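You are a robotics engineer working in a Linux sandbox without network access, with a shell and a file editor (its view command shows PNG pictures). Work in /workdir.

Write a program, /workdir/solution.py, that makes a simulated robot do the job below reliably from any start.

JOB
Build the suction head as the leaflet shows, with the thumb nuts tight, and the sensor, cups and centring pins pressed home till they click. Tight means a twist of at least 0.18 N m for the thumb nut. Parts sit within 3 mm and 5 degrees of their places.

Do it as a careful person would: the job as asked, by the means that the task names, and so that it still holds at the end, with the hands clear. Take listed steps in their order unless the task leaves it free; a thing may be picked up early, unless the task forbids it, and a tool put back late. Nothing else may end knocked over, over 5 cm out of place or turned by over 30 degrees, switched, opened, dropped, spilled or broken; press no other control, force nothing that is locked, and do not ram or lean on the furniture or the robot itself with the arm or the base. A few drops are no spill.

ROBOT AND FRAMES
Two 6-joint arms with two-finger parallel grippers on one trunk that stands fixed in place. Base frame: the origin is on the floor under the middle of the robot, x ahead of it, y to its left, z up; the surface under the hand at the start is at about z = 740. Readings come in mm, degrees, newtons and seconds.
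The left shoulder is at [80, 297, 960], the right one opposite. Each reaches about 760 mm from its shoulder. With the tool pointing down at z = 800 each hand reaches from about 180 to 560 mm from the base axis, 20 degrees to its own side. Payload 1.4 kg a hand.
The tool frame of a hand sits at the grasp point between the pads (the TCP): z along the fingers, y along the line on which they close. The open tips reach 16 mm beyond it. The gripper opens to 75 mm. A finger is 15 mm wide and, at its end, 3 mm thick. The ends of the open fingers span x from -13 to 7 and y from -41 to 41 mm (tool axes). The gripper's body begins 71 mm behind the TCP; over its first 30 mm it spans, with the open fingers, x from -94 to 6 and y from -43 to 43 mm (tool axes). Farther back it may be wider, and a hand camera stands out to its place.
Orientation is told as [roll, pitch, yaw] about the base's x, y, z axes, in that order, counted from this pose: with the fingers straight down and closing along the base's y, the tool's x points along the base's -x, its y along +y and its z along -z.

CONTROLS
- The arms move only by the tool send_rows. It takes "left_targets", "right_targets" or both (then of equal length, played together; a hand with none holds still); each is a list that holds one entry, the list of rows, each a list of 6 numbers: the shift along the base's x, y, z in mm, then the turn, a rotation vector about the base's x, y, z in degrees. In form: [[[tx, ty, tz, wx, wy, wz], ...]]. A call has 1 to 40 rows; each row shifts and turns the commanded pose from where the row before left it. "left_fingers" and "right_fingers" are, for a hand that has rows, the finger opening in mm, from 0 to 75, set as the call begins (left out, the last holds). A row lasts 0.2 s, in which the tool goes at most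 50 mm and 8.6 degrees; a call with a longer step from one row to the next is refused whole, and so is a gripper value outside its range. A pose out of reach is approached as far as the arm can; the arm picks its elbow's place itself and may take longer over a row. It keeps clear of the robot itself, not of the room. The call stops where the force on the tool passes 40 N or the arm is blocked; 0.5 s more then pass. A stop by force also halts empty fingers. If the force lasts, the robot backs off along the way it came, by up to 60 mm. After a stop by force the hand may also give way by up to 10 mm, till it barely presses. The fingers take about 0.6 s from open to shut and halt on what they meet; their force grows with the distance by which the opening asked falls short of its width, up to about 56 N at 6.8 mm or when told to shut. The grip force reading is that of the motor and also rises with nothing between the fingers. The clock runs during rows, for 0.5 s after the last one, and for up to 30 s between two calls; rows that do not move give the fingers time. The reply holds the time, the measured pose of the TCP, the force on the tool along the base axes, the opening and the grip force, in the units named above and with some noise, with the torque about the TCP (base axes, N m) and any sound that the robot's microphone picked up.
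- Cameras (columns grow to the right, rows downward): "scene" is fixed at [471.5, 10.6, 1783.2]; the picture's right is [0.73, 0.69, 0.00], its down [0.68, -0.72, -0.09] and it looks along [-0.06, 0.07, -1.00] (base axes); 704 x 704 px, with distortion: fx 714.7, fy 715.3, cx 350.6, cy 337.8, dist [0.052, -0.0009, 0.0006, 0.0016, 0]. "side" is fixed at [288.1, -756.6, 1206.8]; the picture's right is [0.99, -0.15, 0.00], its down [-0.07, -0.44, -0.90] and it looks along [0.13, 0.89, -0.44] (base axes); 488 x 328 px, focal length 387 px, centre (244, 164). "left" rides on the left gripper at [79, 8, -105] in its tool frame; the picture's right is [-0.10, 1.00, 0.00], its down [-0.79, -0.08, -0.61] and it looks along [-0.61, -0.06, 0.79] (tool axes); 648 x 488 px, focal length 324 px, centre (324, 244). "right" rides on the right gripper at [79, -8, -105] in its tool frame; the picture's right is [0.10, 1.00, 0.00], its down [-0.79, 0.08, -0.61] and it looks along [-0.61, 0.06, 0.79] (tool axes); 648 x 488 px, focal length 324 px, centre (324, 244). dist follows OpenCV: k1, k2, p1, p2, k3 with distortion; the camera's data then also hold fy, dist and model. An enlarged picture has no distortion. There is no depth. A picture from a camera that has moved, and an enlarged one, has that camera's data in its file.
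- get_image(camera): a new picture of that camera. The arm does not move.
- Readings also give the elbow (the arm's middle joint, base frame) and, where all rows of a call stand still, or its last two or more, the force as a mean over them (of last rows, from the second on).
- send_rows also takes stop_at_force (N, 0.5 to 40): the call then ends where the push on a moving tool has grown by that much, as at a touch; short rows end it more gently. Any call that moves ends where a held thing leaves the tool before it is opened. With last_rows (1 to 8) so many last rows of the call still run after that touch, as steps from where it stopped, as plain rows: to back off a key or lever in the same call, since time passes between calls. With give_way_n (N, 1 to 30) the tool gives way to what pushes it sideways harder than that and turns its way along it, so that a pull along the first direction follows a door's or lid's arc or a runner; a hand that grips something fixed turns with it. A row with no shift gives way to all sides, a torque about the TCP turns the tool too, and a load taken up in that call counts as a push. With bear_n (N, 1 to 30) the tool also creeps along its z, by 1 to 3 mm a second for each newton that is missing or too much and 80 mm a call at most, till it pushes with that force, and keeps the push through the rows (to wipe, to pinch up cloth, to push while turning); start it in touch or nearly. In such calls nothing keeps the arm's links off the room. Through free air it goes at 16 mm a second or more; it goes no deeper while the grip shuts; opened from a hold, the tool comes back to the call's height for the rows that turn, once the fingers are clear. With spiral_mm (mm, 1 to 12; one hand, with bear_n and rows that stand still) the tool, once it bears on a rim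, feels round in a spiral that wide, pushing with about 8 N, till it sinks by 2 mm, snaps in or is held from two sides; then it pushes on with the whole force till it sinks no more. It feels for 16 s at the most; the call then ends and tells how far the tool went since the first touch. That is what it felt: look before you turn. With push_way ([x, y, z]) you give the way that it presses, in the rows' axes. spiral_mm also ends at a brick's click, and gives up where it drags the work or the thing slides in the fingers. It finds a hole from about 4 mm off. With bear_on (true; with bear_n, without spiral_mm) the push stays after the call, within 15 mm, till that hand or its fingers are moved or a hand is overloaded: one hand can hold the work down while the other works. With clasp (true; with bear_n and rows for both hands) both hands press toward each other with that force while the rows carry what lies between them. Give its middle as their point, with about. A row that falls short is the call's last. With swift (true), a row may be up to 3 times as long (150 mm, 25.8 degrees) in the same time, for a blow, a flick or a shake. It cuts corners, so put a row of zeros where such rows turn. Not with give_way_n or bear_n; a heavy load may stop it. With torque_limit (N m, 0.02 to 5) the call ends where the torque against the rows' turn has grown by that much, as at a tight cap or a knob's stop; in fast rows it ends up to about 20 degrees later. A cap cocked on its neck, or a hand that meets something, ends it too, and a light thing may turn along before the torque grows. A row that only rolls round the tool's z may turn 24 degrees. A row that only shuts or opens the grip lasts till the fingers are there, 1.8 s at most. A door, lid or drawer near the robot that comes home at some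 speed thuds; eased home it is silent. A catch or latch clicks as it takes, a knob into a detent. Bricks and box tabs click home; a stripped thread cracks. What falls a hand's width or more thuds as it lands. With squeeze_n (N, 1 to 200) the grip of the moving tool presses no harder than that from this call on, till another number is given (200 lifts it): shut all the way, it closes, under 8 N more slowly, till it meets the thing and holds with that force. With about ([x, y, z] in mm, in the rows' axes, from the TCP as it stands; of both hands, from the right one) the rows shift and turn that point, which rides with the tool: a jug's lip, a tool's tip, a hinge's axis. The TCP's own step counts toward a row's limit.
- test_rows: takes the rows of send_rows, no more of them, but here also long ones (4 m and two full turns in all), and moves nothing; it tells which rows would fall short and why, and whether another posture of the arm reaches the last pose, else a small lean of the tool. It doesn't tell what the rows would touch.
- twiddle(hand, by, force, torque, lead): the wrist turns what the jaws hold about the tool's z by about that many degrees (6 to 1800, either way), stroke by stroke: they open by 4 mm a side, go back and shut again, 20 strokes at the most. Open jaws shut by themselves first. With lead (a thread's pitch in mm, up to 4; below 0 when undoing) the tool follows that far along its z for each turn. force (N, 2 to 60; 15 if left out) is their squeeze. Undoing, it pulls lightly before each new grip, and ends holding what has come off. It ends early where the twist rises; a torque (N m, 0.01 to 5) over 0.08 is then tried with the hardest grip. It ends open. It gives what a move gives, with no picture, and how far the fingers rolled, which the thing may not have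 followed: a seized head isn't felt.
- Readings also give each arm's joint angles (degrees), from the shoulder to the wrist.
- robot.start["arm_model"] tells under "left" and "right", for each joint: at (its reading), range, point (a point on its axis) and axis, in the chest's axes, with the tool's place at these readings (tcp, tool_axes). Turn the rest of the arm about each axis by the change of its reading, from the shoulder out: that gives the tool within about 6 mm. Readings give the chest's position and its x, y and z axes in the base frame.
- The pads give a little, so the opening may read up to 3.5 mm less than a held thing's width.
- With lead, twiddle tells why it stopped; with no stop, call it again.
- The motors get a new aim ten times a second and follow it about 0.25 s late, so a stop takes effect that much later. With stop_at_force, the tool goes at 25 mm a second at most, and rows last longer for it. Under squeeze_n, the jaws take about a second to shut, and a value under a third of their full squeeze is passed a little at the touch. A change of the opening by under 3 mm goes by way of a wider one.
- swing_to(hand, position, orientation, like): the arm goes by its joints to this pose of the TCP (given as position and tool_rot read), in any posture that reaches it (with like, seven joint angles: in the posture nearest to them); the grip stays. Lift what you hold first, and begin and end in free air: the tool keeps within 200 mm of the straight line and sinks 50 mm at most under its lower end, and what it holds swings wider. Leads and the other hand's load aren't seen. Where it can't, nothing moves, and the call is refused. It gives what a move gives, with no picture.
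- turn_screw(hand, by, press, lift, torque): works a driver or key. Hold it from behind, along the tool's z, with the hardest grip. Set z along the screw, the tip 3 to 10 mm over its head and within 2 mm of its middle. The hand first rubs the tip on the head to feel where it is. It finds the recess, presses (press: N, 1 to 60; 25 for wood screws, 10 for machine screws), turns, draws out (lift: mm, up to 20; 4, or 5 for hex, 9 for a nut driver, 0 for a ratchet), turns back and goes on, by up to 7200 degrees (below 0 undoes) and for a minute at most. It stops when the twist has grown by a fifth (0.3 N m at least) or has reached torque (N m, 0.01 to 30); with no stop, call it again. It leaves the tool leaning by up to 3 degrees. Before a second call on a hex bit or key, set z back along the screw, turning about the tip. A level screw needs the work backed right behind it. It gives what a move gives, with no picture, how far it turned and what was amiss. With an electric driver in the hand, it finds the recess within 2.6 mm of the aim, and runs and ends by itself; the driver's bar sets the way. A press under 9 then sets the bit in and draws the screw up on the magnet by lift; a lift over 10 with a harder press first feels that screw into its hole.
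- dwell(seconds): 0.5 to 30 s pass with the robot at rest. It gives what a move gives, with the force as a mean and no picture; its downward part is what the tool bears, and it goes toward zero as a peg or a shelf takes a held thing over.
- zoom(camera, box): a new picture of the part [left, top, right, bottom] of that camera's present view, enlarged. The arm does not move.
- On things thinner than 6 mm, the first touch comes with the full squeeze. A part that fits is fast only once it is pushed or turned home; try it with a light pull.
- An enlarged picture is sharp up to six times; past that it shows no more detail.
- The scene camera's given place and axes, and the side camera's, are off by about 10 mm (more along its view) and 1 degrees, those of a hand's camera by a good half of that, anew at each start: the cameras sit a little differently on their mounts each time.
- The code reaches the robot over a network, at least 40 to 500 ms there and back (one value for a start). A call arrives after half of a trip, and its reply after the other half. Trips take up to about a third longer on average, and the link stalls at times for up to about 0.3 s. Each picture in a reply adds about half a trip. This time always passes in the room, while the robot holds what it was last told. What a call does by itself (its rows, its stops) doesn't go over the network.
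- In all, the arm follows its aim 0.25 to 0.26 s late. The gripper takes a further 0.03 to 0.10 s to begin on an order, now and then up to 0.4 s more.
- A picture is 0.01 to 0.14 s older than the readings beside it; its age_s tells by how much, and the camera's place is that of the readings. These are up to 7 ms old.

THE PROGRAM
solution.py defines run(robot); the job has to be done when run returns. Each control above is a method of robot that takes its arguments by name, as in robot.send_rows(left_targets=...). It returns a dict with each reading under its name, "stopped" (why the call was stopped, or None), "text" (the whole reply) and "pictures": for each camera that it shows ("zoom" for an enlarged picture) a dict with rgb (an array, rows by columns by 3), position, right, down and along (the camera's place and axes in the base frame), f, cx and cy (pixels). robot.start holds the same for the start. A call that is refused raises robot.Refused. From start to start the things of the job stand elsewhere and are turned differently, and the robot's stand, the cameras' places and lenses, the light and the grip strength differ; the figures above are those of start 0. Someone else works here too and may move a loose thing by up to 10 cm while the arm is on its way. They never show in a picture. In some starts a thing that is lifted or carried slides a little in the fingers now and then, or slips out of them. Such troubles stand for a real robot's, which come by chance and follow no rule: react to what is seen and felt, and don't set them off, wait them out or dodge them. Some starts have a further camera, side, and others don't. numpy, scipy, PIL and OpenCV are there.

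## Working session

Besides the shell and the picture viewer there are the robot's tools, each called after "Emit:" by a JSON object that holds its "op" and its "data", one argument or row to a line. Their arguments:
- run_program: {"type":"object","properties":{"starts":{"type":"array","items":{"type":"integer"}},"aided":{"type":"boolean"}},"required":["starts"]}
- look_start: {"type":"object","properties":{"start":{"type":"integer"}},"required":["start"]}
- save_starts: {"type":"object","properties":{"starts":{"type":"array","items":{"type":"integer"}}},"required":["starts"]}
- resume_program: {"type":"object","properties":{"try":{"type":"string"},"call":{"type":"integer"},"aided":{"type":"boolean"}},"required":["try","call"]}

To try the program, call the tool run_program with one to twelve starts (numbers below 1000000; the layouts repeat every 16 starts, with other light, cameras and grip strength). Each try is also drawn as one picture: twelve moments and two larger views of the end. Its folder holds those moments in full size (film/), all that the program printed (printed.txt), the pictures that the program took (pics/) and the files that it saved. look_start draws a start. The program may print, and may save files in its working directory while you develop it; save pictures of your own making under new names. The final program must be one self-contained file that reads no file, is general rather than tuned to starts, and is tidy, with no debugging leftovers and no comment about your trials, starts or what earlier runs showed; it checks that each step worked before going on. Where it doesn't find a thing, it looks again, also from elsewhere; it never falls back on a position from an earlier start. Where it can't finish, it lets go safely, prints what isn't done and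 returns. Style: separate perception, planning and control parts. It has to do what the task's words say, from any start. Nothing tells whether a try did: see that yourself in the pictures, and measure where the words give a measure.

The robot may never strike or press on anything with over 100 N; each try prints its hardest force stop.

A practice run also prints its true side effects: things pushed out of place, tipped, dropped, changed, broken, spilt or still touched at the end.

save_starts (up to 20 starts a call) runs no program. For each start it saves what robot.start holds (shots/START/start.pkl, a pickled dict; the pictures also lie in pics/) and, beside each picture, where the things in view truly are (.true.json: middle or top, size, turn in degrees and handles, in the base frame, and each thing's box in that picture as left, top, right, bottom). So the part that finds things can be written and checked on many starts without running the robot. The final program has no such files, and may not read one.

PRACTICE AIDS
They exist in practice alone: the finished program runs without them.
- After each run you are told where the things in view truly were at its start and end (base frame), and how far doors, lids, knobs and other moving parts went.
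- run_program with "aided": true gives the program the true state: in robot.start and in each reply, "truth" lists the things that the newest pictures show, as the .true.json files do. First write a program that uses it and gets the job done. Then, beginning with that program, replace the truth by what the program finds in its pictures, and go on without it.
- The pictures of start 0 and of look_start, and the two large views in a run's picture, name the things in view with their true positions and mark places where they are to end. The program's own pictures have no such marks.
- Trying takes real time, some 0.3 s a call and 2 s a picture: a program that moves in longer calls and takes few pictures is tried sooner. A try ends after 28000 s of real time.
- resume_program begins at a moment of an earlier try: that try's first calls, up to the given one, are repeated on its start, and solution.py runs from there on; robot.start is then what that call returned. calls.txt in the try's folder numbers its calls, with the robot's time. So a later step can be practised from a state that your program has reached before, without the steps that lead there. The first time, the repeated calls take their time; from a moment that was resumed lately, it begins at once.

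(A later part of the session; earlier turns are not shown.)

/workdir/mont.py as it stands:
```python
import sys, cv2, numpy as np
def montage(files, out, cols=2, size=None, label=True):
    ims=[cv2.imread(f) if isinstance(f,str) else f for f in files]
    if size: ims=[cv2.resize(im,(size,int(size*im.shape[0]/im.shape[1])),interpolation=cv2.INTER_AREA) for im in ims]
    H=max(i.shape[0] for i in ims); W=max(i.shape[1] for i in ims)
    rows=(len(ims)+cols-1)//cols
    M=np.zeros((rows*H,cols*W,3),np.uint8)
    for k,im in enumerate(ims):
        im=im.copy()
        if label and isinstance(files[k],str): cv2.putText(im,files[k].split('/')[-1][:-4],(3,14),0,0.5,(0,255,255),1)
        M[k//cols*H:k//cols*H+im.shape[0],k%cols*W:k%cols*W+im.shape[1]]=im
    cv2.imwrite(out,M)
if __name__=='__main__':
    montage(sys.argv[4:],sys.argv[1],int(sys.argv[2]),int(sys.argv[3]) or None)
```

```bash
cd /workdir && cat src/m_control.py src/n_skills.py
```

```text
# ======================================================================================
# Control: moving one arm
# ======================================================================================

STILL = [0.0] * 6
FULL_SQUEEZE = 200


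class Trouble(Exception):
    """A step did not work. The job takes stock and tries again."""


class Blocked(Trouble):
    """The arm was stopped by what it met."""


class Lost(Trouble):
    """A part has left the fingers."""


class Arm:
    """Drives one arm by its joints.

    Friction keeps each joint short of its aim by a lag, so the aim is led ahead by that much.
    Where a joint then stops is partly chance, and once at rest it takes a larger lead to break it
    loose. The joints are springs, so the arm pushes by aiming beyond what it touches.
    """

    LAG = np.array([0.23, 0.7, 0.48, 0.42, 0.32, 0.37])
    SCATTER = np.array([0.09, 0.15, 0.25, 0.28, 0.13, 0.13])
    BREAKAWAY = np.array([0.5, 1.2, 1.1, 1.2, 0.7, 0.7])
    STIFFNESS = np.array([80.0, 80, 80, 10, 10, 10])

    def __init__(self, planner, hand):
        self.planner, self.world, self.body, self.hand = planner, planner.world, planner.world.body, hand
        self.calibration, self.links = self.world.calibration, self.world.calibration.links[hand]
        self.eye = Eye(self.world, hand)
        self.aim, self.leads = self.q, np.array([-self.LAG, self.LAG])
        self.shut, self.held_width, self.sounds = False, None, ""

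    @property
    def q(self):
        return self.body.joints(self.hand)

    @property
    def tool(self):
        return self.world.carrier_pose(self.hand)

    @property
    def opening(self):
        return self.body.opening(self.hand)

    def joints(self, tools):
        """The joints for a pose or an array of poses."""
        q = self.calibration.joints(self.hand, tools)
        if self.links.slack(q).min() < 0:
            self.planner.avoid(self.hand, tools.reshape(-1, 4, 4)[self.links.slack(q).argmin()])
            raise Trouble("a pose is out of reach")
        return q

    def act(self, control, **arguments):
        """Makes a call that may move this arm."""
        before = self.q
        reply = self.body.call(control, **arguments)
        self.calibration.arm_moved(self.hand, np.abs(self.q - before).max())
        self.sounds += str(reply.get("heard") or "")
        return reply

    def send(self, rows, opening=None, **options):
        options[self.hand + "_targets"] = [[[float(v) for v in row] for row in rows]]
        if opening is not None:
            options[self.hand + "_fingers"] = float(np.clip(opening, 0, WIDE_OPEN))
        stopped = self.act("send_rows", **options)["stopped"]
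        if self.held_width and self.opening < self.held_width - 4:
            self.held_width = None
            self.relax()
            raise Lost("the part has left the fingers")
        if stopped:
            self.relax()
            raise Blocked(stopped)

    def grip(self, squeeze=FULL_SQUEEZE):
        """Shuts the fingers. Gives their opening."""
        self.shut = True
        self.send([STILL], 0, squeeze_n=squeeze)
        return self.opening

    def release(self, opening):
        self.shut, self.held_width = False, None
        self.send([STILL], opening)

    def rows_to(self, aims, pace):
        """Rows that lead the aim through these joint sets, at most `pace` mm a row."""
        marks = np.vstack([self.aim, aims])
        T = self.links.pose(marks)
        steps = np.array([step_between(a, b) for a, b in zip(T, T[1:])])
        lengths = np.maximum(np.linalg.norm(steps[:, :3], axis=1) / pace,
                             np.linalg.norm(steps[:, 3:], axis=1) / (pace / 5.5))
        along = np.r_[0, np.cumsum(lengths + 1e-9)]
        count = int(along[-1]) + 1
        weights = np.r_[0.5, np.ones(count - 1), 0.5, 0.2] if count > 1 else np.array([0.7, 0.3])
        at = np.r_[0, np.cumsum(weights)] / weights.sum() * along[-1]
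        T = self.links.pose(np.array([np.interp(at, along, column) for column in marks.T]).T)
        return [step_between(a, b) for a, b in zip(T, T[1:])]

    def play(self, rows, aim, free, opening=None, **options):
        """Sends rows that end at this aim. Tells whether they ran; in free air they have to."""
        try:
            for first in range(0, len(rows), 40):
                self.send(rows[first:first + 40], opening, **options)
        except Blocked:
            if free:
                raise
            return False
        self.aim = aim
        return True

    def follow(self, path, pace=44.0, opening=None, free=True, **options):
        """Moves through joint sets that lie close together. In free air, it checks that it arrives."""
        lead, last, aims = self.aim - self.neutral(self.q), self.q, []
        for q, neutral in zip(path, self.neutral(path)):
            lead = np.clip(lead + 8 * (q - last), *self.leads)
            aims.append(neutral + lead)
            last = q
        ran = self.play(self.rows_to(np.array(aims), pace) + [STILL], aims[-1], free, opening, **options)
        print('   go', ((self.q - last) * 100).round(), (lead * 100).round(), step_between(self.links.pose(last), self.links.pose(self.q))[:3])  # DEV
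        off = np.abs(self.q - last).max()
        if free and off > 1.3:
            print('  resync', ((self.q - last) * 100).round())  # DEV
            self.relax()
            if off > 3:
                self.planner.avoid(self.hand, self.calibration.tool(self.hand, last))
                raise Blocked("the arm fell short")
        elif free:
            led = np.array([lead <= self.leads[0], lead >= self.leads[1]])
            self.leads = np.clip(self.leads + 0.12 * led * np.clip(last - self.q, -0.5, 0.5),
                                 [-1.7 * self.LAG, 0.4 * self.LAG], [-0.4 * self.LAG, 1.7 * self.LAG])
        return ran

    def travel(self, q, opening=None):
        """Goes to a joint set over all things."""
        width = self.opening if opening is None else max(opening, self.opening)
        self.follow(self.planner.path(self.hand, self.q, q, width), opening=opening)

    def move(self, q, pace=20.0, **options):
        """Goes straight to a joint set."""
        return self.follow(self.planner.line(self.hand, self.q, q), pace, **options)

    def rise(self, height, pace=20.0):
        self.move(self.planner.above(self.hand, self.q, height), pace)

    def set_aim(self, *aims):
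        """Gives the joints these aims one after the other, with a row each if they are near."""
        marks = [self.aim]
        for aim in aims:
            marks += list(np.linspace(marks[-1], aim, int(np.abs(aim - marks[-1]).max() / 2.5) + 2)[1:])
        T = self.links.pose(np.array(marks))
        return self.play([step_between(a, b) for a, b in zip(T, T[1:])] + [STILL], aims[-1], free=False)

    def relax(self):
        """Sets the aim to where the arm is, so that it no longer pushes."""
        self.aim = self.q
        self.act("swing_to", hand=self.hand, position=self.body.readings[self.hand + "_position"],
                 orientation=self.body.readings[self.hand + "_tool_rot"])

    def levers(self, point, q=None):
        """How far a point of the tool moves, and the tool turns, for a degree of each joint."""
        q = self.q if q is None else q
        tools = self.calibration.tool(self.hand, q[..., None, :] + np.vstack([np.zeros(6), np.eye(6) / 100]))
        places = tools[..., :3, :3] @ point + tools[..., :3, 3]
        spins = tools[..., 1:, :3, :3] @ tools[..., :1, :3, :3].swapaxes(-1, -2)
        steps = [places[..., 1:, :] - places[..., :1, :], np.degrees(spins[..., (2, 0, 1), (1, 2, 0)])]
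        return 100 * np.concatenate(steps, -1).swapaxes(-1, -2)

    def spring(self, point, force, torque=(0, 0, 0), q=None):
        """By how much the joints give way to a force at a point of the tool, and a torque."""
        work = np.r_[np.array(force) / 1000, np.radians(torque)] @ self.levers(point, q)
        return np.degrees(np.degrees(work) / self.STIFFNESS)

    def neutral(self, q):
        """The aim with which the arm just bears its load at these joints."""
        load = self.world.load(self.hand)
        if load is None:
            return q
        return q + self.spring(apply(load.local, load.kind.shape.middle), load.kind.weight * Z, q=q)

    def bearing(self, point, force, torque=(0, 0, 0), q=None):
        """The aim with which a point of the tool bears on something like this."""
        lead = self.spring(point, force, torque)
        return self.neutral(self.q if q is None else q) + lead + np.clip(2 * lead, *self.leads)

    def ease(self):
        """Stops pushing."""
        self.set_aim(self.neutral(self.q))

    def trim(self, points, goals, way, tolerance, tries):
        """Puts points of the tool on parallel lines. Gives how far off they stay.

        Each try moves those joints with which it is likely to end nearest, after a run-up.
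        """
        across, bias = np.linalg.svd(way[None])[2][1:], np.zeros(6)
        for attempt in range(tries + 1):
            q, miss = self.q, ((goals - apply(self.tool, points)) @ across.T).ravel()
            worst = np.linalg.norm(miss.reshape(-1, 2), axis=1).max()
            if worst < tolerance * (1 + 0.15 * attempt) or attempt == tries:
                return worst
            levers, plans = np.vstack([across @ self.levers(point)[:3] for point in points]), []
            for base, *wrist in list(itertools.product((0, 1), repeat=4))[1:]:
                used = levers * (base, 0, 0, *wrist)
                need = np.linalg.solve(used.T @ used + 0.04 * np.eye(6), used.T @ miss)
                plans.append((np.sum((miss - used @ need) ** 2) + 0.6 * np.sum((used * self.SCATTER) ** 2)
                              + 0.04 * need @ need, need.clip(-3, 3)))
            need = min(plans, key=lambda plan: plan[0])[1]
            side = np.sign(need)
            rest = self.neutral(q) + np.abs(side) * bias
            back = rest - side * (self.BREAKAWAY + 0.25) * (np.abs(need) + self.LAG < self.BREAKAWAY + 0.15)
            aim = rest + need + side * self.LAG
            self.set_aim(back, back, aim, aim)
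            bias += 0.55 * np.abs(side) * np.clip(q + need - self.q, -0.7, 0.7)
            print('   trim', miss.round(2), (need * 100).round(), ((self.q - q) * 100).round())  # DEV

    def dip(self, point, depth):
        """Lowers a point of the tool by the shoulder alone, or raises it; no other joint slips then."""
        degrees = depth / -self.levers(point)[2, 1]
        lead, rest = self.leads[int(degrees > 0), 1], self.neutral(self.q)
        self.set_aim(*[rest + np.eye(6)[1] * (lead + share * degrees) for share in (0, 0.5, 0.85, 1)])
# ======================================================================================
# Control: setting a held part on its seat
# ======================================================================================

class Astray(Trouble):
    """Something is not where it was seen."""


class Fitting:
    """The work of one arm at one seat, with the part in its fingers."""

    HOVER, GAP = 14.0, 5.0
    SLIP = spread_of([2.0, 0.5, 2.0], [2, 6, 2])
    CREEP = spread_of([0.15, 0.1, 0.15], 0.3)

    def __init__(self, arm, seat, part):
        self.arm, self.world, self.seat, self.part = arm, arm.world, seat, part

    def home(self):
        """The pose that the part is to have."""
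        return alike(self.part.kind, self.world.pose(self.seat.base) @ self.seat.local, self.world.pose(self.part))

    def joints_at(self, height):
        """The joints with which the part is so high over its seat."""
        return self.arm.joints(shifted(self.home(), height * Z) @ inverse(self.part.local))

    def points(self):
        """The points of the part that meet its mate, in its own frame."""
        flipped = self.part.kind.reversible and self.world.pose(self.part)[2, 2] < 0
        return self.seat.points + flipped * self.part.kind.height * Z

    def tip(self):
        """The middle of those points, in the tool frame."""
        return apply(self.part.local, self.points().mean(0))

    def misses(self):
        """How far each of these points is from its place."""
        return apply(self.world.pose(self.part), self.points()) - apply(self.home(), self.points())

    def height(self):
        return self.misses()[:, 2].max()

    def look(self, slack):
        """Finds the mate and the held part in one picture."""
        eye, world, base = self.arm.eye, self.world, self.seat.base
        eye.look(apply(self.arm.tool, self.tip()) + 6 * Z, 32 + np.ptp(self.points()) / 2)
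        if not eye.learn_from_frame():
            raise Astray("the frame is not where it was")
        if base is not world.frame and not eye.sight(base, spread_of([0.4, 0.4, 0.1], 0.1)):
            raise Astray("the %s is not where it was" % base.kind.name)
        pivots = [nudged(self.part.local, np.r_[0, 0, 0, degrees * Y], 6 * Z) for degrees in range(-48, 49, 8)]
        seen = eye.sight(self.part, slack) or eye.sight(self.part, 9 * self.SLIP, pivots)
        overlay(eye, [self.part, world.frame, base], 'seat')  # DEV
        if not seen:
            raise Trouble("the %s does not show in the fingers" % self.part.kind.name)
        print('  misses', self.misses().round(2).tolist(), 'tilt', round(angle(self.world.pose(self.part)[:3, 2], self.home()[:3, 2]), 1))  # DEV

    def approach(self, tool):
        """Brings the part over its seat. Tells whether it still sits in the fingers as it did."""
        self.arm.travel(self.arm.joints(shifted(tool, (self.seat.depth + self.HOVER) * Z)))
        before = self.part.local
        self.look(self.SLIP)
        slip = step_between(before, self.part.local, 6 * Z)
        return np.linalg.norm(slip[:3]) < 6 and angle(before[:3, 2], self.part.local[:3, 2]) < 7

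    def aim_at_mouth(self, offset):
        """Aims the part at the mouth of its mate from just above, and dips it in."""
        arm, mouth = self.arm, self.seat.depth
        clear = self.misses()[:, 2].min() - mouth
        if not self.GAP - 2 < clear < self.GAP + 4:
            arm.dip(self.tip(), clear - self.GAP - 0.5)
        goals = apply(self.home(), self.points()) + (mouth - 0.3) * Z + offset * (1, 1, 0)
        off = arm.trim(apply(self.part.local, self.points()), goals, unit(arm.levers(self.tip())[:3, 1]), 0.55, 6)
        arm.dip(self.tip(), self.height() - mouth + 2.5)
        print('  dipped', round(off, 2), (self.misses() - mouth * Z).round(2).tolist())  # DEV

    def on_mate(self):
        """Looks whether the part is past the mouth of its mate, though it may have slid in the fingers."""
        self.world.calibration.frame_disturbed(0.4, 0.2)
        self.look(self.SLIP / 4)
        return self.height() < self.seat.depth - 3.5 and np.abs(self.misses()[:, :2]).max() < 2.5

    def takes(self):
        """Pushes the part on from the mouth. Tells whether it goes."""
        mouth = self.seat.depth
        self.arm.move(self.joints_at(mouth - 7), 5, free=False)
        print('  pushed', (self.misses() - mouth * Z).round(2).tolist())  # DEV
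        if self.height() > mouth - 4:
            self.wiggle(1.5, 1.0)
            print('  wiggled', (self.misses() - mouth * Z).round(2).tolist())  # DEV
        elif len(self.seat.points) == 1:
            return True
        if self.on_mate():
            return True
        if abs(self.height() - mouth) < 3.5:
            self.world.touches(self.part, self.points()[self.misses()[:, 2].argmax()], self.home()[2, 3] + mouth - 0.5)
        return False

    def enter(self):
        """Gets the part's underside past the mouth of its mate. If it misses, it aims a little aside."""
        arm, hover = self.arm, self.seat.depth + self.GAP + 2
        offsets = [0 * Z] * 2 + [0.9 * turn(yaw * Z) @ arm.tool[:3, 1] for yaw in (90, 270, 0, 180)]
        for offset in offsets:
            arm.move(self.joints_at(hover), 8)
            self.look(self.CREEP)
            self.aim_at_mouth(offset)
            if self.takes():
                return
            arm.ease()
            arm.rise(max(hover - self.misses()[:, 2].min(), 2), 8)
        arm.planner.avoid(arm.hand, arm.tool)
        raise Trouble("the %s does not go onto its seat" % self.part.kind.name)

    def wiggle(self, force, sideways):
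        """Bears on the part while pushing it to and fro in several directions."""
        arm, twist = self.arm, 0.1 * sideways * np.ptp(self.points()) / 200
        pushes = [(side * sideways * turn(yaw * Z) @ X - force * Z, side * sense * twist * Z)
                  for yaw, sense in ((0, 1), (90, -1), (45, -1), (135, 1)) for side in (1, 1, -1, -1)]
        arm.set_aim(*[arm.bearing(self.tip(), *push) for push in pushes], arm.bearing(self.tip(), -force * Z))

    def slide_home(self):
        """Lowers the part along its mate as far as it goes easily, in short steps while it may catch."""
        catches = 0
        while self.height() > 1.0 and catches < (1 if self.seat.snap else 5) and not self.clicked():
            before = self.height()
            goal = max(before - (8 if before > self.seat.depth - 22 or catches else 45), -2.5)
            self.arm.move(self.joints_at(goal), 12, free=False)
            print('  slid', self.misses().round(1).tolist(), self.arm.sounds)  # DEV
            if self.height() > max(1.0, before - 0.45 * (before - goal)):
                catches += 1
                if not self.seat.snap:
                    self.wiggle(0.6 + 0.4 * catches, 1.0 + 0.3 * catches)
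                    print('  wiggled', self.misses().round(1).tolist())  # DEV
                    if catches in (2, 4) and not self.on_mate() and self.height() > 1.0:
                        self.arm.ease()
                        self.arm.rise(self.seat.depth + self.GAP - self.misses()[:, 2].min(), 10)
                        raise Trouble("the %s sits askew" % self.part.kind.name)

    def clicked(self):
        return "snap" in self.arm.sounds or "click" in self.arm.sounds

    def press(self):
        """Presses the part down till it clicks."""
        for force in (6, 11, 17, 24):
            if not self.clicked():
                self.arm.set_aim(self.arm.bearing(self.tip(), -force * Z, q=self.joints_at(max(self.height() - 5, 0))))
                print('  pressed', force, self.misses().round(1).tolist(), self.arm.body.readings[self.arm.hand + '_wrist_force'], self.arm.sounds)  # DEV

    def holds(self):
        """Tries the part with a light pull."""
        low = self.height()
        self.arm.move(self.joints_at(low + 7), 5, free=False)
        print('  pulled', round(self.height() - low, 2), self.arm.sounds, self.arm.body.readings[self.arm.hand + '_wrist_force'])  # DEV
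        return self.height() < low + 3.5

    def push_home(self):
        self.seat.pushes += 1
        self.slide_home()
        if self.seat.snap:
            self.press()
            self.seat.fast = self.clicked() or self.height() < 2 and self.holds()
            if not self.seat.fast:
                self.arm.move(self.joints_at(-1), 8, free=False)

    def engaged(self):
        """Whether the part may be on its mate."""
        misses = self.misses()
        return misses[:, 2].max() < self.seat.depth + (-2.5 if self.arm.held_width else 30) \
            and np.abs(misses[:, :2]).max() < 8

    def let_go(self, opening):
        """Leaves the part where it is."""
        self.arm.set_aim(self.arm.q)
        self.world.hand_over(self.part, "frame")
        self.seat.part = self.part
        self.world.calibration.frame_disturbed(1.0, 0.5)
        self.arm.release(opening)


def inspect(arm, seat):
    """Looks for the part on a seat from where the arm is. Gives how high it sits; None if it isn't there."""
    world, kind, part = arm.world, seat.kind, seat.part
    home = alike(kind, seat.base.local @ seat.local, part.local)
    height = float(np.clip(part.local[2, 3] - home[2, 3], 0, seat.depth))
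    arm.eye.look(apply(world.pose(world.frame) @ home, kind.shape.middle) + height * Z, kind.shape.radius + 15)
    if not arm.eye.learn_from_frame([part]):
        raise Astray("the frame is not where it was")
    part.local, part.doubt = shifted(home, height * Z), spread_of([0.5, 0.5, 1.5 + height / 2], [1.5, 1.5, 0.5])
    seen = arm.eye.sight(part, 0 * part.doubt, [shifted(home, up * Z) for up in np.arange(0, seat.depth, 4)])
    overlay(arm.eye, [part, world.frame], 'done')  # DEV
    heights = apply(part.local, kind.shape.middle + seat.points) - apply(home, kind.shape.middle + seat.points)
    print('  inspect', seen, heights.round(2).tolist(), 'tilt', round(angle(part.local[:3, 2], home[:3, 2]), 1))  # DEV
    return heights[:, 2].max() if seen else None
```

```bash
cd /workdir && cat src/o_nuts.py src/p_job.py
```

```text
# ======================================================================================
# Control: the thumb nuts
# ======================================================================================

PITCH = 1.25


def swivel(arm, axis, degrees, rise, press=0.0, pace=44.0, **options):
    """Turns the tool clockwise about an upright axis while it rises so far. Tells whether the rows ran."""
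    step = np.r_[rise * Z, -degrees * Z]
    tools = np.array([nudged(arm.tool, share * step, axis) for share in np.linspace(0, 1, int(abs(degrees) / 3) + 2)])
    return arm.follow(arm.joints(pose(-press * Z) @ tools[1:]), pace, **options)


class Threading(Fitting):
    """Starts a held nut on its stud."""

    def takes(self):
        """Turns the nut on the tip of the stud, and tries it with a light pull."""
        arm, axis = self.arm, self.home()[:3, 3]
        arm.move(self.joints_at(self.seat.depth - 6), 5, free=False)
        print('  pushed', (self.misses() - self.seat.depth * Z).round(2).tolist(), arm.sounds)  # DEV
        degrees = arm.planner.room_to_turn(arm.hand, axis, self.part)
        swivel(arm, axis, degrees, 0, 3.0, 30, free=False)
        print('  turned', degrees, (self.misses() - self.seat.depth * Z).round(2).tolist(), arm.sounds)  # DEV
        if self.holds():
            return True
        arm.rise(4, 8)
        swivel(arm, axis, -degrees, 0)
        return False

    def push_home(self):
        """The rest of the way is not pushed but turned."""


class Screwing:
    """Runs a nut that has caught on its stud down, stroke by stroke, and tightens it.

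    The strokes are made with a light squeeze, so that the pads slip before the frame turns.
    """

    SQUEEZE, OPENING = 15, 39.0
    STALL, TWIST = 0.25, 0.75

    def __init__(self, arm, seat, first, degrees):
        self.arm, self.world, self.seat, self.nut, self.degrees = arm, arm.world, seat, seat.part, degrees
        self.grip = shifted(first, -self.axis())

    def axis(self):
        return self.world.pose(self.nut)[:3, 3]

    def height(self):
        return self.nut.local[2, 3] - self.seat.local[2, 3]

    def look(self):
        self.world.calibration.frame_disturbed(1.0, 0.5)
        height = inspect(self.arm, self.seat)
        if height is None:
            raise Astray("the thumb nut does not show on its stud")
        self.nut.local = shifted(self.seat.local, max(height, 0) * Z)

    def take_hold(self, squeeze):
        """Shuts the fingers on the nut. Gives the point of its axis between them, in the tool frame."""
        if not 21 < self.arm.grip(squeeze) < 28:
            raise Astray("the fingers did not get the thumb nut")
        return apply(inverse(self.arm.tool), self.axis() + 13 * Z) * (1, 0, 1)

    def let_go(self):
        self.arm.ease()
        self.arm.release(self.OPENING)

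    def turned(self):
        """How far the tool is from the beginning of a stroke, clockwise."""
        return wrap(heading(self.grip[:3, 1]) - heading(self.arm.tool[:3, 1]) - 90) + 90

    def swing_back(self):
        first, turned = shifted(self.grip, self.axis()), self.turned()
        self.arm.follow(self.arm.joints(np.array([nudged(first, np.r_[0, 0, 0, -degrees * Z], self.axis())
                                                  for degrees in np.linspace(turned, 0, int(abs(turned) / 3) + 2)])))

    def stroke(self, press):
        """Turns the nut once, and comes back. Gives how far it went, and whether it stalled."""
        centre, begun = self.take_hold(self.SQUEEZE), self.turned()
        ran = swivel(self.arm, apply(self.arm.tool, centre), self.degrees, -PITCH * self.degrees / 360, press,
                     free=False, torque_limit=self.STALL)
        degrees, stalled = self.turned() - begun, not ran or np.abs(self.arm.aim - self.arm.q)[4:].max() > 1.4
        print(' stroke', round(degrees), ran, ((self.arm.aim - self.arm.q) * 10).round(), round(self.height(), 2), self.arm.sounds, self.arm.body.readings['time_s'])  # DEV
        self.let_go()
        self.nut.local = shifted(self.nut.local, -min(PITCH * degrees / 360, self.height()) * Z)
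        self.swing_back()
        return degrees, stalled

    def tighten(self):
        """Leans on the nut with a twist well over what is asked. Tells whether it bore that twice."""
        centre, borne = self.take_hold(FULL_SQUEEZE), 0
        for _ in range(6):
            before = self.turned()
            self.arm.set_aim(self.arm.bearing(centre, 0 * Z, -self.TWIST * Z))
            borne = borne + 1 if self.turned() - before < 2.0 else 0
            print(' tighten', round(self.turned() - before, 2), ((self.arm.aim - self.arm.q) * 10).round(), self.arm.body.readings[self.arm.hand + '_ft_torque'], self.arm.sounds)  # DEV
            if borne == 2:
                break
        self.let_go()
        return borne == 2

    def run(self):
        """Turns the nut till it is tight. It watches whether the nut comes down as it should."""
        self.arm.move(self.arm.joints(shifted(self.grip, self.axis())), 12)
        seen, since, idle = self.height(), 0, 0
        while idle < 5:
            degrees, stalled = self.stroke(1.5 if idle or self.height() > 6.5 else 0)
            since += degrees
            if stalled or since > 500 or self.height() < 0.1:
                self.look()
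                if (stalled or self.height() < 0.3) and self.height() < 1.5:
                    if self.tighten():
                        return
                    self.swing_back()
                idle = 0 if seen - self.height() > 0.5 else idle + 1
                seen, since = min(seen, self.height()), 0
        raise Trouble("the thumb nut does not go down")
# ======================================================================================
# The job
# ======================================================================================

class Job:
    """Fills the seats one after the other, and takes stock anew after any trouble."""

    LOOK_HEIGHT, PATIENCE = 55.0, 30

    def __init__(self, robot):
        self.robot, self.world = robot, World(Body(robot))
        self.planner, self.survey = Planner(self.world), Survey(self.world)
        self.arms = {hand: Arm(self.planner, hand) for hand in HANDS}
        self.mishaps = (Trouble, robot.Refused, ArithmeticError, ValueError)
        self.calibrated, self.frame_stale, self.things_stale = set(), True, True
        self.route, self.legs_in_hand = None, 0

    def holder(self):
        """The arm that holds a part, if any."""
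        return next((arm for arm in self.arms.values() if self.world.load(arm.hand)), None)

    # ---- Getting ready ----

    def park(self, arm):
        """Takes an arm out of the way; a loaded one stays over the table."""
        q = ASIDE if self.world.load(arm.hand) else PARKED
        if np.abs(arm.q - q).max() > 4:
            if self.world.ground is None:
                arm.follow(np.linspace(arm.q, q, 40)[1:])
            else:
                arm.travel(q)

    def use(self, hand):
        """Gives an arm, with the other one out of its way."""
        self.park(self.arms[other_hand(hand)])
        return self.arms[hand]

    def take_stock(self):
        """Surveys the table with the arms out of the way. A loaded arm hides too much for more than the frame."""
        for arm in self.arms.values():
            self.park(arm)
        view = self.survey.overview()
        if not self.survey.find_frame(view):
            raise Astray("the frame does not show")
        self.frame_stale = False
        if not self.holder():
            self.survey.find_loose_things(view)
            self.things_stale = False
        survey_overlay(self, view)  # DEV

    def calibrate(self, arm):
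        """Looks at the frame from three sides."""
        seen = 0
        for askew, height in ((0, 190), (-55, 175), (55, 175), (25, 230), (-25, 230)):
            tool = self.planner.viewpoint(arm.hand, self.world.pose(self.world.frame)[:3, 3], height,
                                          askew * arm.links.mirror)
            if tool is not None and seen < 3:
                arm.travel(arm.joints(tool), WIDE_OPEN)
                arm.eye.look()
                if not seen:
                    arm.eye.learn_mount()
                seen += arm.eye.learn_from_frame()
                overlay(arm.eye, [self.world.frame], 'cal')  # DEV
        if seen < 2:
            raise Astray("the %s camera does not find the frame" % arm.hand)
        self.calibrated.add(arm.hand)

    def get_ready(self):
        if self.frame_stale or self.things_stale and not self.holder():
            self.take_stock()
        for hand in HANDS:
            if hand not in self.calibrated:
                self.calibrate(self.use(hand))

    def search(self, kinds):
        """Looks over the table with the hand cameras till one more part of these kinds turns up."""
        known = len(self.world.things)
        for hand, (x, y) in itertools.product(HANDS, ((280, 380), (480, 340), (480, 90), (280, 110))):
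            arm = self.use(hand)
            tool = self.planner.viewpoint(hand, np.array([x, -arm.links.mirror * y, TABLE]), 170)
            if tool is not None:
                arm.travel(arm.joints(tool), WIDE_OPEN)
                self.survey.find_from_hand(arm.eye, kinds)
                if len(self.world.things) > known:
                    return

    # ---- Picking up and putting down ----

    def fetch(self, seats):
        """Takes up a part for one of these seats."""
        kinds = [seat.kind for seat in seats]
        self.route, leg = next_route(self.planner, seats)
        if self.route is None and any(len(self.world.loose(kind)) < kinds.count(kind) for kind in kinds):
            self.search(set(kinds))
            self.route, leg = next_route(self.planner, seats)
        if self.route is None:
            raise Astray("no %s can be taken" % kinds[0].name)
        print('ROUTE', self.route.part.kind.name, self.route.part.local[:3, 3], self.route.seat.local[:3, 3], leg.hand, round(leg.cost, 1), self.world.body.readings['time_s'])  # DEV
        self.take(leg)

    def take(self, leg):
        """Looks at a loose part from near by, picks it up and lifts it."""
        part, seat = self.route.part, self.route.seat
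        for _ in range(4):
            arm, planned = self.use(leg.hand), leg
            arm.travel(self.planner.above(arm.hand, arm.joints(leg.tool), self.LOOK_HEIGHT), leg.opening)
            arm.eye.look(apply(part.local, part.kind.shape.middle), part.kind.shape.radius + 16)
            found = arm.eye.find(part)
            overlay(arm.eye, [part], 'find')  # DEV
            if not found:
                self.planner.avoid(arm.hand, leg.tool)
                self.world.missed(part)
                raise Astray("the %s is not where it was" % part.kind.name)
            leg = Route(self.planner, part, seat).first_leg((leg.hand, leg.tool))
            if not leg.hand:
                raise Trouble("there is no way to take the %s" % part.kind.name)
            change = step_between(planned.tool, leg.tool)
            print('  take', leg.hand, round(leg.cost, 1), change, 'slant', leg.slant, 'open', leg.opening)  # DEV
            if leg.hand == planned.hand and np.linalg.norm(change[3:]) < 35 and np.linalg.norm(change[:3]) < 30:
                break
        else:
            raise Astray("the %s does not show clearly" % part.kind.name)
        if np.linalg.norm(change) > 8:
            arm.move(self.planner.above(arm.hand, arm.joints(leg.tool), self.LOOK_HEIGHT), 30, opening=leg.opening)
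        self.close_on(arm, part, leg)
        self.legs_in_hand = 0
        arm.rise(30, 12 if part.kind in HOLDERS else 20)

    def close_on(self, arm, part, leg):
        """Brings the open fingers round a part and shuts them."""
        arm.move(arm.joints(leg.tool), 15, opening=leg.opening)
        if abs(arm.tool[2, 3] - leg.tool[2, 3]) > 2:
            arm.dip(9 * Z, arm.tool[2, 3] - leg.tool[2, 3])
        arm.trim(9 * Z[None], apply(leg.tool, [9 * Z]), leg.tool[:3, 2], 2.2, 1)
        reached = inverse(arm.tool)
        width = arm.grip()
        print('  grip', width, step_between(leg.tool, inverse(reached)), step_between(inverse(reached), arm.tool))  # DEV
        if not leg.width - 4 < width < leg.width + 3:
            self.planner.avoid(arm.hand, leg.tool)
            arm.release(max(leg.opening, width + 6))
            raise Astray("the fingers did not get the %s" % part.kind.name)
        meant = reached @ leg.tool @ slanted(-leg.slant)
        between = apply(meant, 9 * Z)
        squared = np.r_[-between[1] * Y, turn_vector(turn_between(meant[:3, 1], Y))]
        part.local, part.carrier = nudged(reached @ self.world.pose(part), squared, between), arm.hand
        part.doubt = spread_of([1.0, 0.4, 1.0], [1, 3, 1]) * (1 + abs(leg.slant) / 6)
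        arm.held_width = width

    def set_down(self, arm, leg):
        part = self.world.load(arm.hand)
        arm.travel(self.planner.above(arm.hand, arm.joints(leg.tool), 25))
        arm.move(arm.joints(shifted(leg.tool, -2.5 * Z)), 8, free=False)
        arm.set_aim(arm.q)
        self.world.hand_over(part, "table")
        arm.release(leg.opening)
        arm.rise(40)

    def lay_down(self, arm):
        """Gets rid of a part that the hand can't go on with."""
        leg = lay_down_leg(self.planner, arm.hand, arm.held_width + 1.5)
        if not leg.action:
            raise Trouble("there is no room to put the part down")
        self.things_stale = True
        self.set_down(arm, leg)

    def hand_over(self, giver, leg):
        """Holds the part out, and takes it with the other hand."""
        part, then = self.route.part, leg.then
        taker, take = self.arms[then.hand], inverse(part.local) @ then.tool
        giver.travel(giver.joints(leg.tool))
        taker.travel(taker.joints(self.world.pose(part) @ take @ pose(-70 * Z)), then.opening)
        away = taker.q
        try:
            for back in (70, 35):
                taker.move(taker.joints(self.world.pose(part) @ take @ pose(-back * Z)))
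                taker.eye.look(apply(self.world.pose(part), part.kind.shape.middle), part.kind.shape.radius + 20)
                seen = taker.eye.sight(part, spread_of(back / 15, 2))
                overlay(taker.eye, [part], 'hand')  # DEV
                if not seen:
                    raise Trouble("the %s does not show in the other hand" % part.kind.name)
            then.tool = self.world.pose(part) @ take
            self.close_on(taker, part, then)
        except Trouble:
            self.planner.avoid(giver.hand, leg.tool)
            taker.move(away)
            raise
        giver.release(leg.opening)
        giver.move(giver.joints(giver.tool @ pose(-50 * Z)))
        self.park(giver)

    def carry_on(self, arm):
        """Does the next leg for the part in hand."""
        self.legs_in_hand += 1
        leg = Route(self.planner, self.route.part, self.route.seat).next_leg(arm.hand, arm.held_width + 1.5)
        print(' LEG', leg.action, round(leg.cost, 1), self.world.body.readings['time_s'])  # DEV
        if not leg.action or self.legs_in_hand > 5:
            self.lay_down(arm)
        else:
            {"seat": self.seat, "set down": self.set_down, "hand over": self.hand_over}[leg.action](arm, leg)

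    # ---- Seating ----

    def seat(self, arm, leg):
        """Sets the held part on its seat, unless it has slid too far in the fingers."""
        part, seat = self.route.part, self.route.seat
        fitting = (Threading if part.kind is NUT else Fitting)(arm, seat, part)
        if fitting.approach(leg.tool):
            seat.fast, seat.pushes = False, 0
            self.mount(fitting, leg.opening, [fitting.enter, fitting.push_home])

    def mount(self, fitting, opening, steps):
        """Does these steps, lets go and looks. A part that may be on its mate is let go even after trouble."""
        arm = fitting.arm
        arm.sounds = ""
        try:
            for step in steps:
                step()
        except self.mishaps:
            say('  trouble at the seat', repr(sys.exc_info()[1])[:90])  # DEV
            if not fitting.engaged():
                raise
        fitting.let_go(opening)
        arm.rise(35)
        self.check(arm, fitting.seat)

    def check(self, arm, seat):
        """Sees whether the part on a seat is home. If it isn't there at all, the seat is free again."""
        part, height = seat.part, inspect(arm, seat)
        for askew in (45, -45):
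            top = apply(self.world.pose(seat.base) @ seat.local, seat.kind.height * Z)
            tool = self.planner.viewpoint(arm.hand, top, 70, askew) if height is None else None
            if tool is not None:
                arm.travel(arm.joints(tool), WIDE_OPEN)
                height = inspect(arm, seat)
        if height is None:
            self.world.things.remove(part)
            seat.part = None
            raise Astray("the %s is not on its seat" % part.kind.name)
        held = seat.fast or not seat.snap and seat.kind is not NUT
        seat.done = held and height < (1.6 if seat.pushes < 2 and not seat.fast else 2.6)
        print('SEAT', part.kind.name, round(height, 1), seat.done, arm.sounds, round(arm.body.readings['time_s']))  # DEV

    def push_again(self, seat):
        """Takes hold of a part that may not be home yet, and pushes it there."""
        part, leg = seat.part, regrip_leg(self.planner, seat.part)
        if not leg.hand:
            raise Astray("the %s can't be reached on its seat" % part.kind.name)
        arm = self.use(leg.hand)
        arm.travel(self.planner.above(arm.hand, arm.joints(leg.tool), 35), leg.opening)
        self.check(arm, seat)
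        if not seat.done:
            self.route, self.legs_in_hand = Route(self.planner, part, seat), 0
            self.close_on(arm, part, regrip_leg(self.planner, part, (leg.hand, leg.tool), [leg.hand]))
            seat.part, fitting = None, Fitting(arm, seat, part)
            self.mount(fitting, leg.opening, [fitting.on_mate, fitting.push_home])

    def screw_down(self, seat):
        """Runs down and tightens the nut on a seat, with the hand that can turn it best."""
        drop = max(seat.part.local[2, 3] - seat.local[2, 3], 0)
        plans = {hand: self.planner.stroke(hand, seat.part, drop) for hand in HANDS}
        hand = min(HANDS, key=lambda each: plans[each][0])
        cost, first, degrees = plans[hand]
        print('SCREW', hand, round(cost, 2), degrees, round(angle(first[:3, 2], -Z)))  # DEV
        if not np.isfinite(cost):
            raise Astray("the thumb nut can't be reached on its stud")
        arm = self.use(hand)
        screwing = Screwing(arm, seat, first, degrees)
        arm.travel(self.planner.above(hand, arm.joints(first), 30), Screwing.OPENING)
        self.check(arm, seat)
        if not seat.done:
            screwing.run()
            seat.fast = True
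            arm.rise(30)
            self.check(arm, seat)

    # ---- The whole ----

    def advance(self, seats):
        """Does the next thing toward filling these seats."""
        self.get_ready()
        begun = next((seat for seat in seats if seat.part), None)
        if self.holder():
            self.carry_on(self.use(self.holder().hand))
        elif begun:
            (self.screw_down if begun.kind is NUT else self.push_again)(begun)
        else:
            self.fetch(seats)

    def recover(self, trouble):
        """Frees the hands after trouble, and notes what has to be looked at anew."""
        if isinstance(trouble, (Astray, Blocked, Lost)):
            self.frame_stale = self.things_stale = True
        for arm in self.arms.values():
            load = self.world.load(arm.hand)
            if load and not arm.held_width:
                self.world.things.remove(load)
            if arm.shut and not arm.held_width:
                arm.relax()
                arm.release(arm.opening + 14)
            if isinstance(trouble, Blocked) and np.abs(arm.q - PARKED).max() > 4:
                arm.rise(30)

    def fill(self, seats):
        """Fills the seats of one step of the leaflet. Tells whether that worked."""
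        fruitless, trouble = 0, None
        while fruitless < self.PATIENCE and not all(seat.done for seat in seats):
            left = [seat for seat in seats if not seat.done]
            try:
                if trouble:
                    self.recover(trouble)
                checkpoint(self)  # DEV
                self.advance(left)
                trouble = None
            except self.mishaps as mishap:
                report(self, mishap)  # DEV
                trouble = mishap
            fruitless = 0 if any(seat.done for seat in left) else fruitless + 1
        if trouble:
            print("Giving up:", trouble)
        return fruitless < self.PATIENCE

    def withdraw(self):
        """Puts down what is still held, and takes both hands clear."""
        for _ in range(3):
            try:
                self.recover(None)
                if self.holder():
                    self.lay_down(self.use(self.holder().hand))
                for arm in self.arms.values():
                    self.park(arm)
                return
            except self.mishaps as mishap:
                print("While withdrawing:", mishap)

    def run(self):
        self.fill_steps(leaflet_steps(self.world.frame))

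    def fill_steps(self, steps):
        for arm in self.arms.values():
            arm.relax()
        for seats in steps:
            self.seats += seats  # DEV
            if not self.fill(seats):
                open_seats = ", ".join(seat.kind.name for seat in seats if not seat.done)
                print("Not done: %s, and all later steps of the leaflet." % open_seats)
                break
        else:
            print("The suction head is built.")
        self.withdraw()


def run(robot):
    Job(robot).run()
```

```bash
cd /workdir && cat dev/harness.py dev/ed.py dev/off.py
```

```text
# ---------------- development harness ----------------
import pickle, time, os, sys, traceback
np.set_printoptions(suppress=True,linewidth=200,precision=1)
class Logged:
    def __init__(s,robot,n=0,verbose=1):
        s.robot=robot; s.start=robot.start; s.Refused=robot.Refused; s.log=[]; s.n=n; s.verbose=verbose
    def __getattr__(s,name):
        if name.startswith('__') or name=='robot': raise AttributeError(name)
        def call(**kw):
            try: r=getattr(s.robot,name)(**kw)
            except s.Refused as e: print('REFUSED',name,e); raise
            s.n+=1
            s.log.append(dict(name=name,kw=kw,n=s.n,r={k:v for k,v in r.items() if k not in('pictures','text')},pics={c:{k:v for k,v in p.items() if k!='rgb'} for c,p in r['pictures'].items()}))
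            extra=[l for l in r['text'].split('\n') if not l.startswith(('left_','right_','time_s','chest','truth')) and 'joints allow' not in l] if not r['pictures'] else []
            if extra and s.verbose: print('  #%d %s t=%s'%(s.n,name,r.get('time_s')),' | '.join(extra)[:400])
            return r
        return call
    def save(s): pickle.dump(s.log,open('log.pkl','wb'))
def overlay(eye,things,name):
    v=eye.views[-1]; im=v.rgb[:,:,::-1].copy(); B=inverse(eye.camera()); R=eye.world.body.robot
    for t in set(things):
        for u in visible_edges(v,t.kind.shape,B@eye.world.pose(t),eye.world.screens(eye.camera(),[t]),7)[1].round().astype(int): im[u[1]:u[1]+2,u[0]:u[0]+2]=(0,255,255) if t is things[0] else (255,0,255)
    cv2.imwrite('o%04d%s.jpg'%(R.n,name),im,[1,85]); print('  pic',R.n,name)
    R.log[-1]['note']=dict(tag=name,hand=eye.hand,camera=eye.camera(),things=[(t.kind.name,eye.world.pose(t),t.carrier) for t in eye.world.things],which=eye.world.things.index(things[0]),hands=[(eye.world.carrier_pose(h),eye.world.body.opening(h)) for h in HANDS])
import builtins
_log=open('log.txt','w') if 'runs' in os.getcwd() else sys.stdout
def print(*a,**k): builtins.print(*a,**k,file=_log,flush=True)
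def say(*a): builtins.print(*a); print(*a)
def guarded(f,R):
    try: f()
    except Exception as e: print(traceback.format_exc()); say('EXC',repr(e)[:150])
    finally: R.save(); say('cpu %.0f calls %d'%(time.process_time(),R.n))
KINDS={k.name:k for k in (FRAME,SENSOR_TRAY,PIN_TRAY,SENSOR,BLOCK,SLEEVE,RAIL,NUT,CUP,PIN)}
def report(J,e):
    print(traceback.format_exc() if not isinstance(e,Trouble) else '',end=''); say('TROUBLE',J.robot.n,repr(e)[:110])
def survey_overlay(J,v):
    W=J.world; im=v.rgb[:,:,::-1].copy(); B=inverse(J.survey.camera)
    for t in W.things:
        for u in visible_edges(v,t.kind.shape,B@W.pose(t),[Placed(o.kind.shape,B@W.pose(o)) for o in W.things if o is not t and np.linalg.norm((W.pose(o)-W.pose(t))[:2,3])<160],6)[1].round().astype(int): im[u[1]:u[1]+2,u[0]:u[0]+2]=(0,255,255)
    cv2.imwrite('o%04dsurvey.jpg'%J.robot.n,im,[1,85]); print('SURVEY',J.robot.n,len(W.things),W.calibration.frame()[:3,3],sorted((round(t.score,2),t.kind.name) for t in W.things if t.carrier=='table' and hasattr(t,'score'))[:2])
def checkpoint(J):
    W=J.world; c=W.calibration; ix=lambda t: W.things.index(t) if t in W.things else None; seats=J.seats
    d=dict(n=J.robot.n,x=c.x,P=c.P,first=c.frame_at_first,things=[(t.kind.name,t.local,t.doubt,t.carrier) for t in W.things],ground=None if W.ground is None else np.float32(W.ground),top=W.table_top,camera=J.survey.camera,
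      arms={h:(a.aim,a.leads,a.held_width,a.shut) for h,a in J.arms.items()},cal=J.calibrated,stale=(J.frame_stale,J.things_stale,J.legs_in_hand),fail=J.planner.failures,seats=[(ix(s.part),s.done,s.fast,s.pushes) for s in seats],
      route=J.route and J.route.part.carrier in HANDS and J.route.part in W.things and (ix(J.route.part),seats.index(J.route.seat)),scene={k:(np.zeros_like(v) if k=='rgb' else v) for k,v in J.robot.start['pictures']['scene'].items()})
    import gzip; pickle.dump(d,gzip.open('ck%04d.pkl'%J.robot.n,'wb',1)); print('CK',J.robot.n)
    if J.robot.n>J.saved+150: J.saved=J.robot.n; J.robot.save()
def restore(J,f):
    import gzip; d=pickle.load(gzip.open(f)); W=J.world; c=W.calibration; J.robot.n=d['n']
    c.x,c.P,c.frame_at_first=d['x'],d['P'],d['first']; W.things=[W.frame]+[Thing(KINDS[k],l,o,ca) for k,l,o,ca in d['things'][1:]]
    W.ground,W.table_top,J.survey.camera,J.calibrated,(J.frame_stale,J.things_stale,J.legs_in_hand),J.planner.failures=np.float64(d['ground']),d['top'],d['camera'],d['cal'],d['stale'],d['fail']
    for h,a in J.arms.items(): a.aim,a.leads,a.held_width,a.shut=d['arms'][h]
    J.robot.start=dict(J.robot.start,pictures=dict(scene=d['scene']))
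    def steps():
        seats=[]
        for step in leaflet_steps(W.frame):
            for s,(k,*more) in zip(step,d['seats'][len(seats):]): s.part=None if k is None else W.things[k]; s.done,s.fast,s.pushes=more
            seats+=step
            if d['route'] and J.route is None and d['route'][1]<len(seats): J.route=Route(J.planner,W.things[d['route'][0]],seats[d['route'][1]])
            yield step
    return steps()
Job.saved=0
def run(robot):
    R=Logged(robot); J=Job(R); J.seats=[]
    guarded(J.run,R); say('END',sum(s.done for s in J.seats),'of 20, t',J.world.body.readings['time_s'])
def resume(robot,ck,keep=lambda k,s:s):
    R=Logged(robot); J=Job(R); J.seats=[]; steps=restore(J,ck); real=Arm.relax; left=[2]
    def relax(a):
        if left[0]: left[0]-=1
        else: real(a)
    Arm.relax=relax
    guarded(lambda:J.fill_steps(keep(k,s) for k,s in enumerate(steps)),R); say('END',sum(s.done for s in J.seats),'of 20, t',J.world.body.readings['time_s'])
def sub(f,a,b):
    s=open('/workdir/src/'+f).read(); assert s.count(a)==1,(f,a,s.count(a)); open('/workdir/src/'+f,'w').write(s.replace(a,b))
def between(f,a,b,new):
    s=open('/workdir/src/'+f).read(); assert s.count(a)==1,(f,a,s.count(a)); i=s.index(a); j=s.index(b,i) if b else len(s); open('/workdir/src/'+f,'w').write(s[:i]+new+s[j:])
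"""offline helpers"""
import sys, glob, pickle, json, cv2, numpy as np
sys.path.insert(0,'/workdir'); sys.path.insert(0,'/workdir/dev')
from mont import montage
def load(run):
    """log entries with pictures; rgb attached lazily via e['file']"""
    L=pickle.load(open(f'/workdir/runs/{run}/log.pkl','rb'))
    files=sorted(f for f in glob.glob(f'/workdir/runs/{run}/pics/*.png') if not f.split('/')[-1].startswith('000_'))
    P=[e for e in L if e['pics']]
    assert len(P)==len(files),(len(P),len(files))
    for e,f in zip(P,files):
        e['file']=f; e['cam']=e['kw']['camera']; e['pic']=list(e['pics'].values())[0]
    return L,P
def rgb(e): return cv2.imread(e['file'])[:,:,::-1].copy()
def src(*names):
    ns={}
    for f in sorted(glob.glob('/workdir/src/*.py')):
        if not names or any(f.split('/')[-1].startswith(n) for n in names): exec(compile(open(f).read(),f,'exec'),ns)
    return ns
def draw(G,view,things,T,screens=(),img=None,col=(0,255,255),s=1):
    if img is None: img=cv2.resize(view.rgb[:,:,::-1],None,fx=s,fy=s,interpolation=cv2.INTER_CUBIC).copy()
    for k,(shape,at) in enumerate(things):
        others=[(sh,T@a) for j,(sh,a) in enumerate(things) if j!=k]
        _,px,_=G['visible_edges'](view,shape,T@at,others+list(screens),4)
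        for u,v in px: img[int(round((v+.5)*s-.5)),int(round((u+.5)*s-.5))]=col
    return img
```

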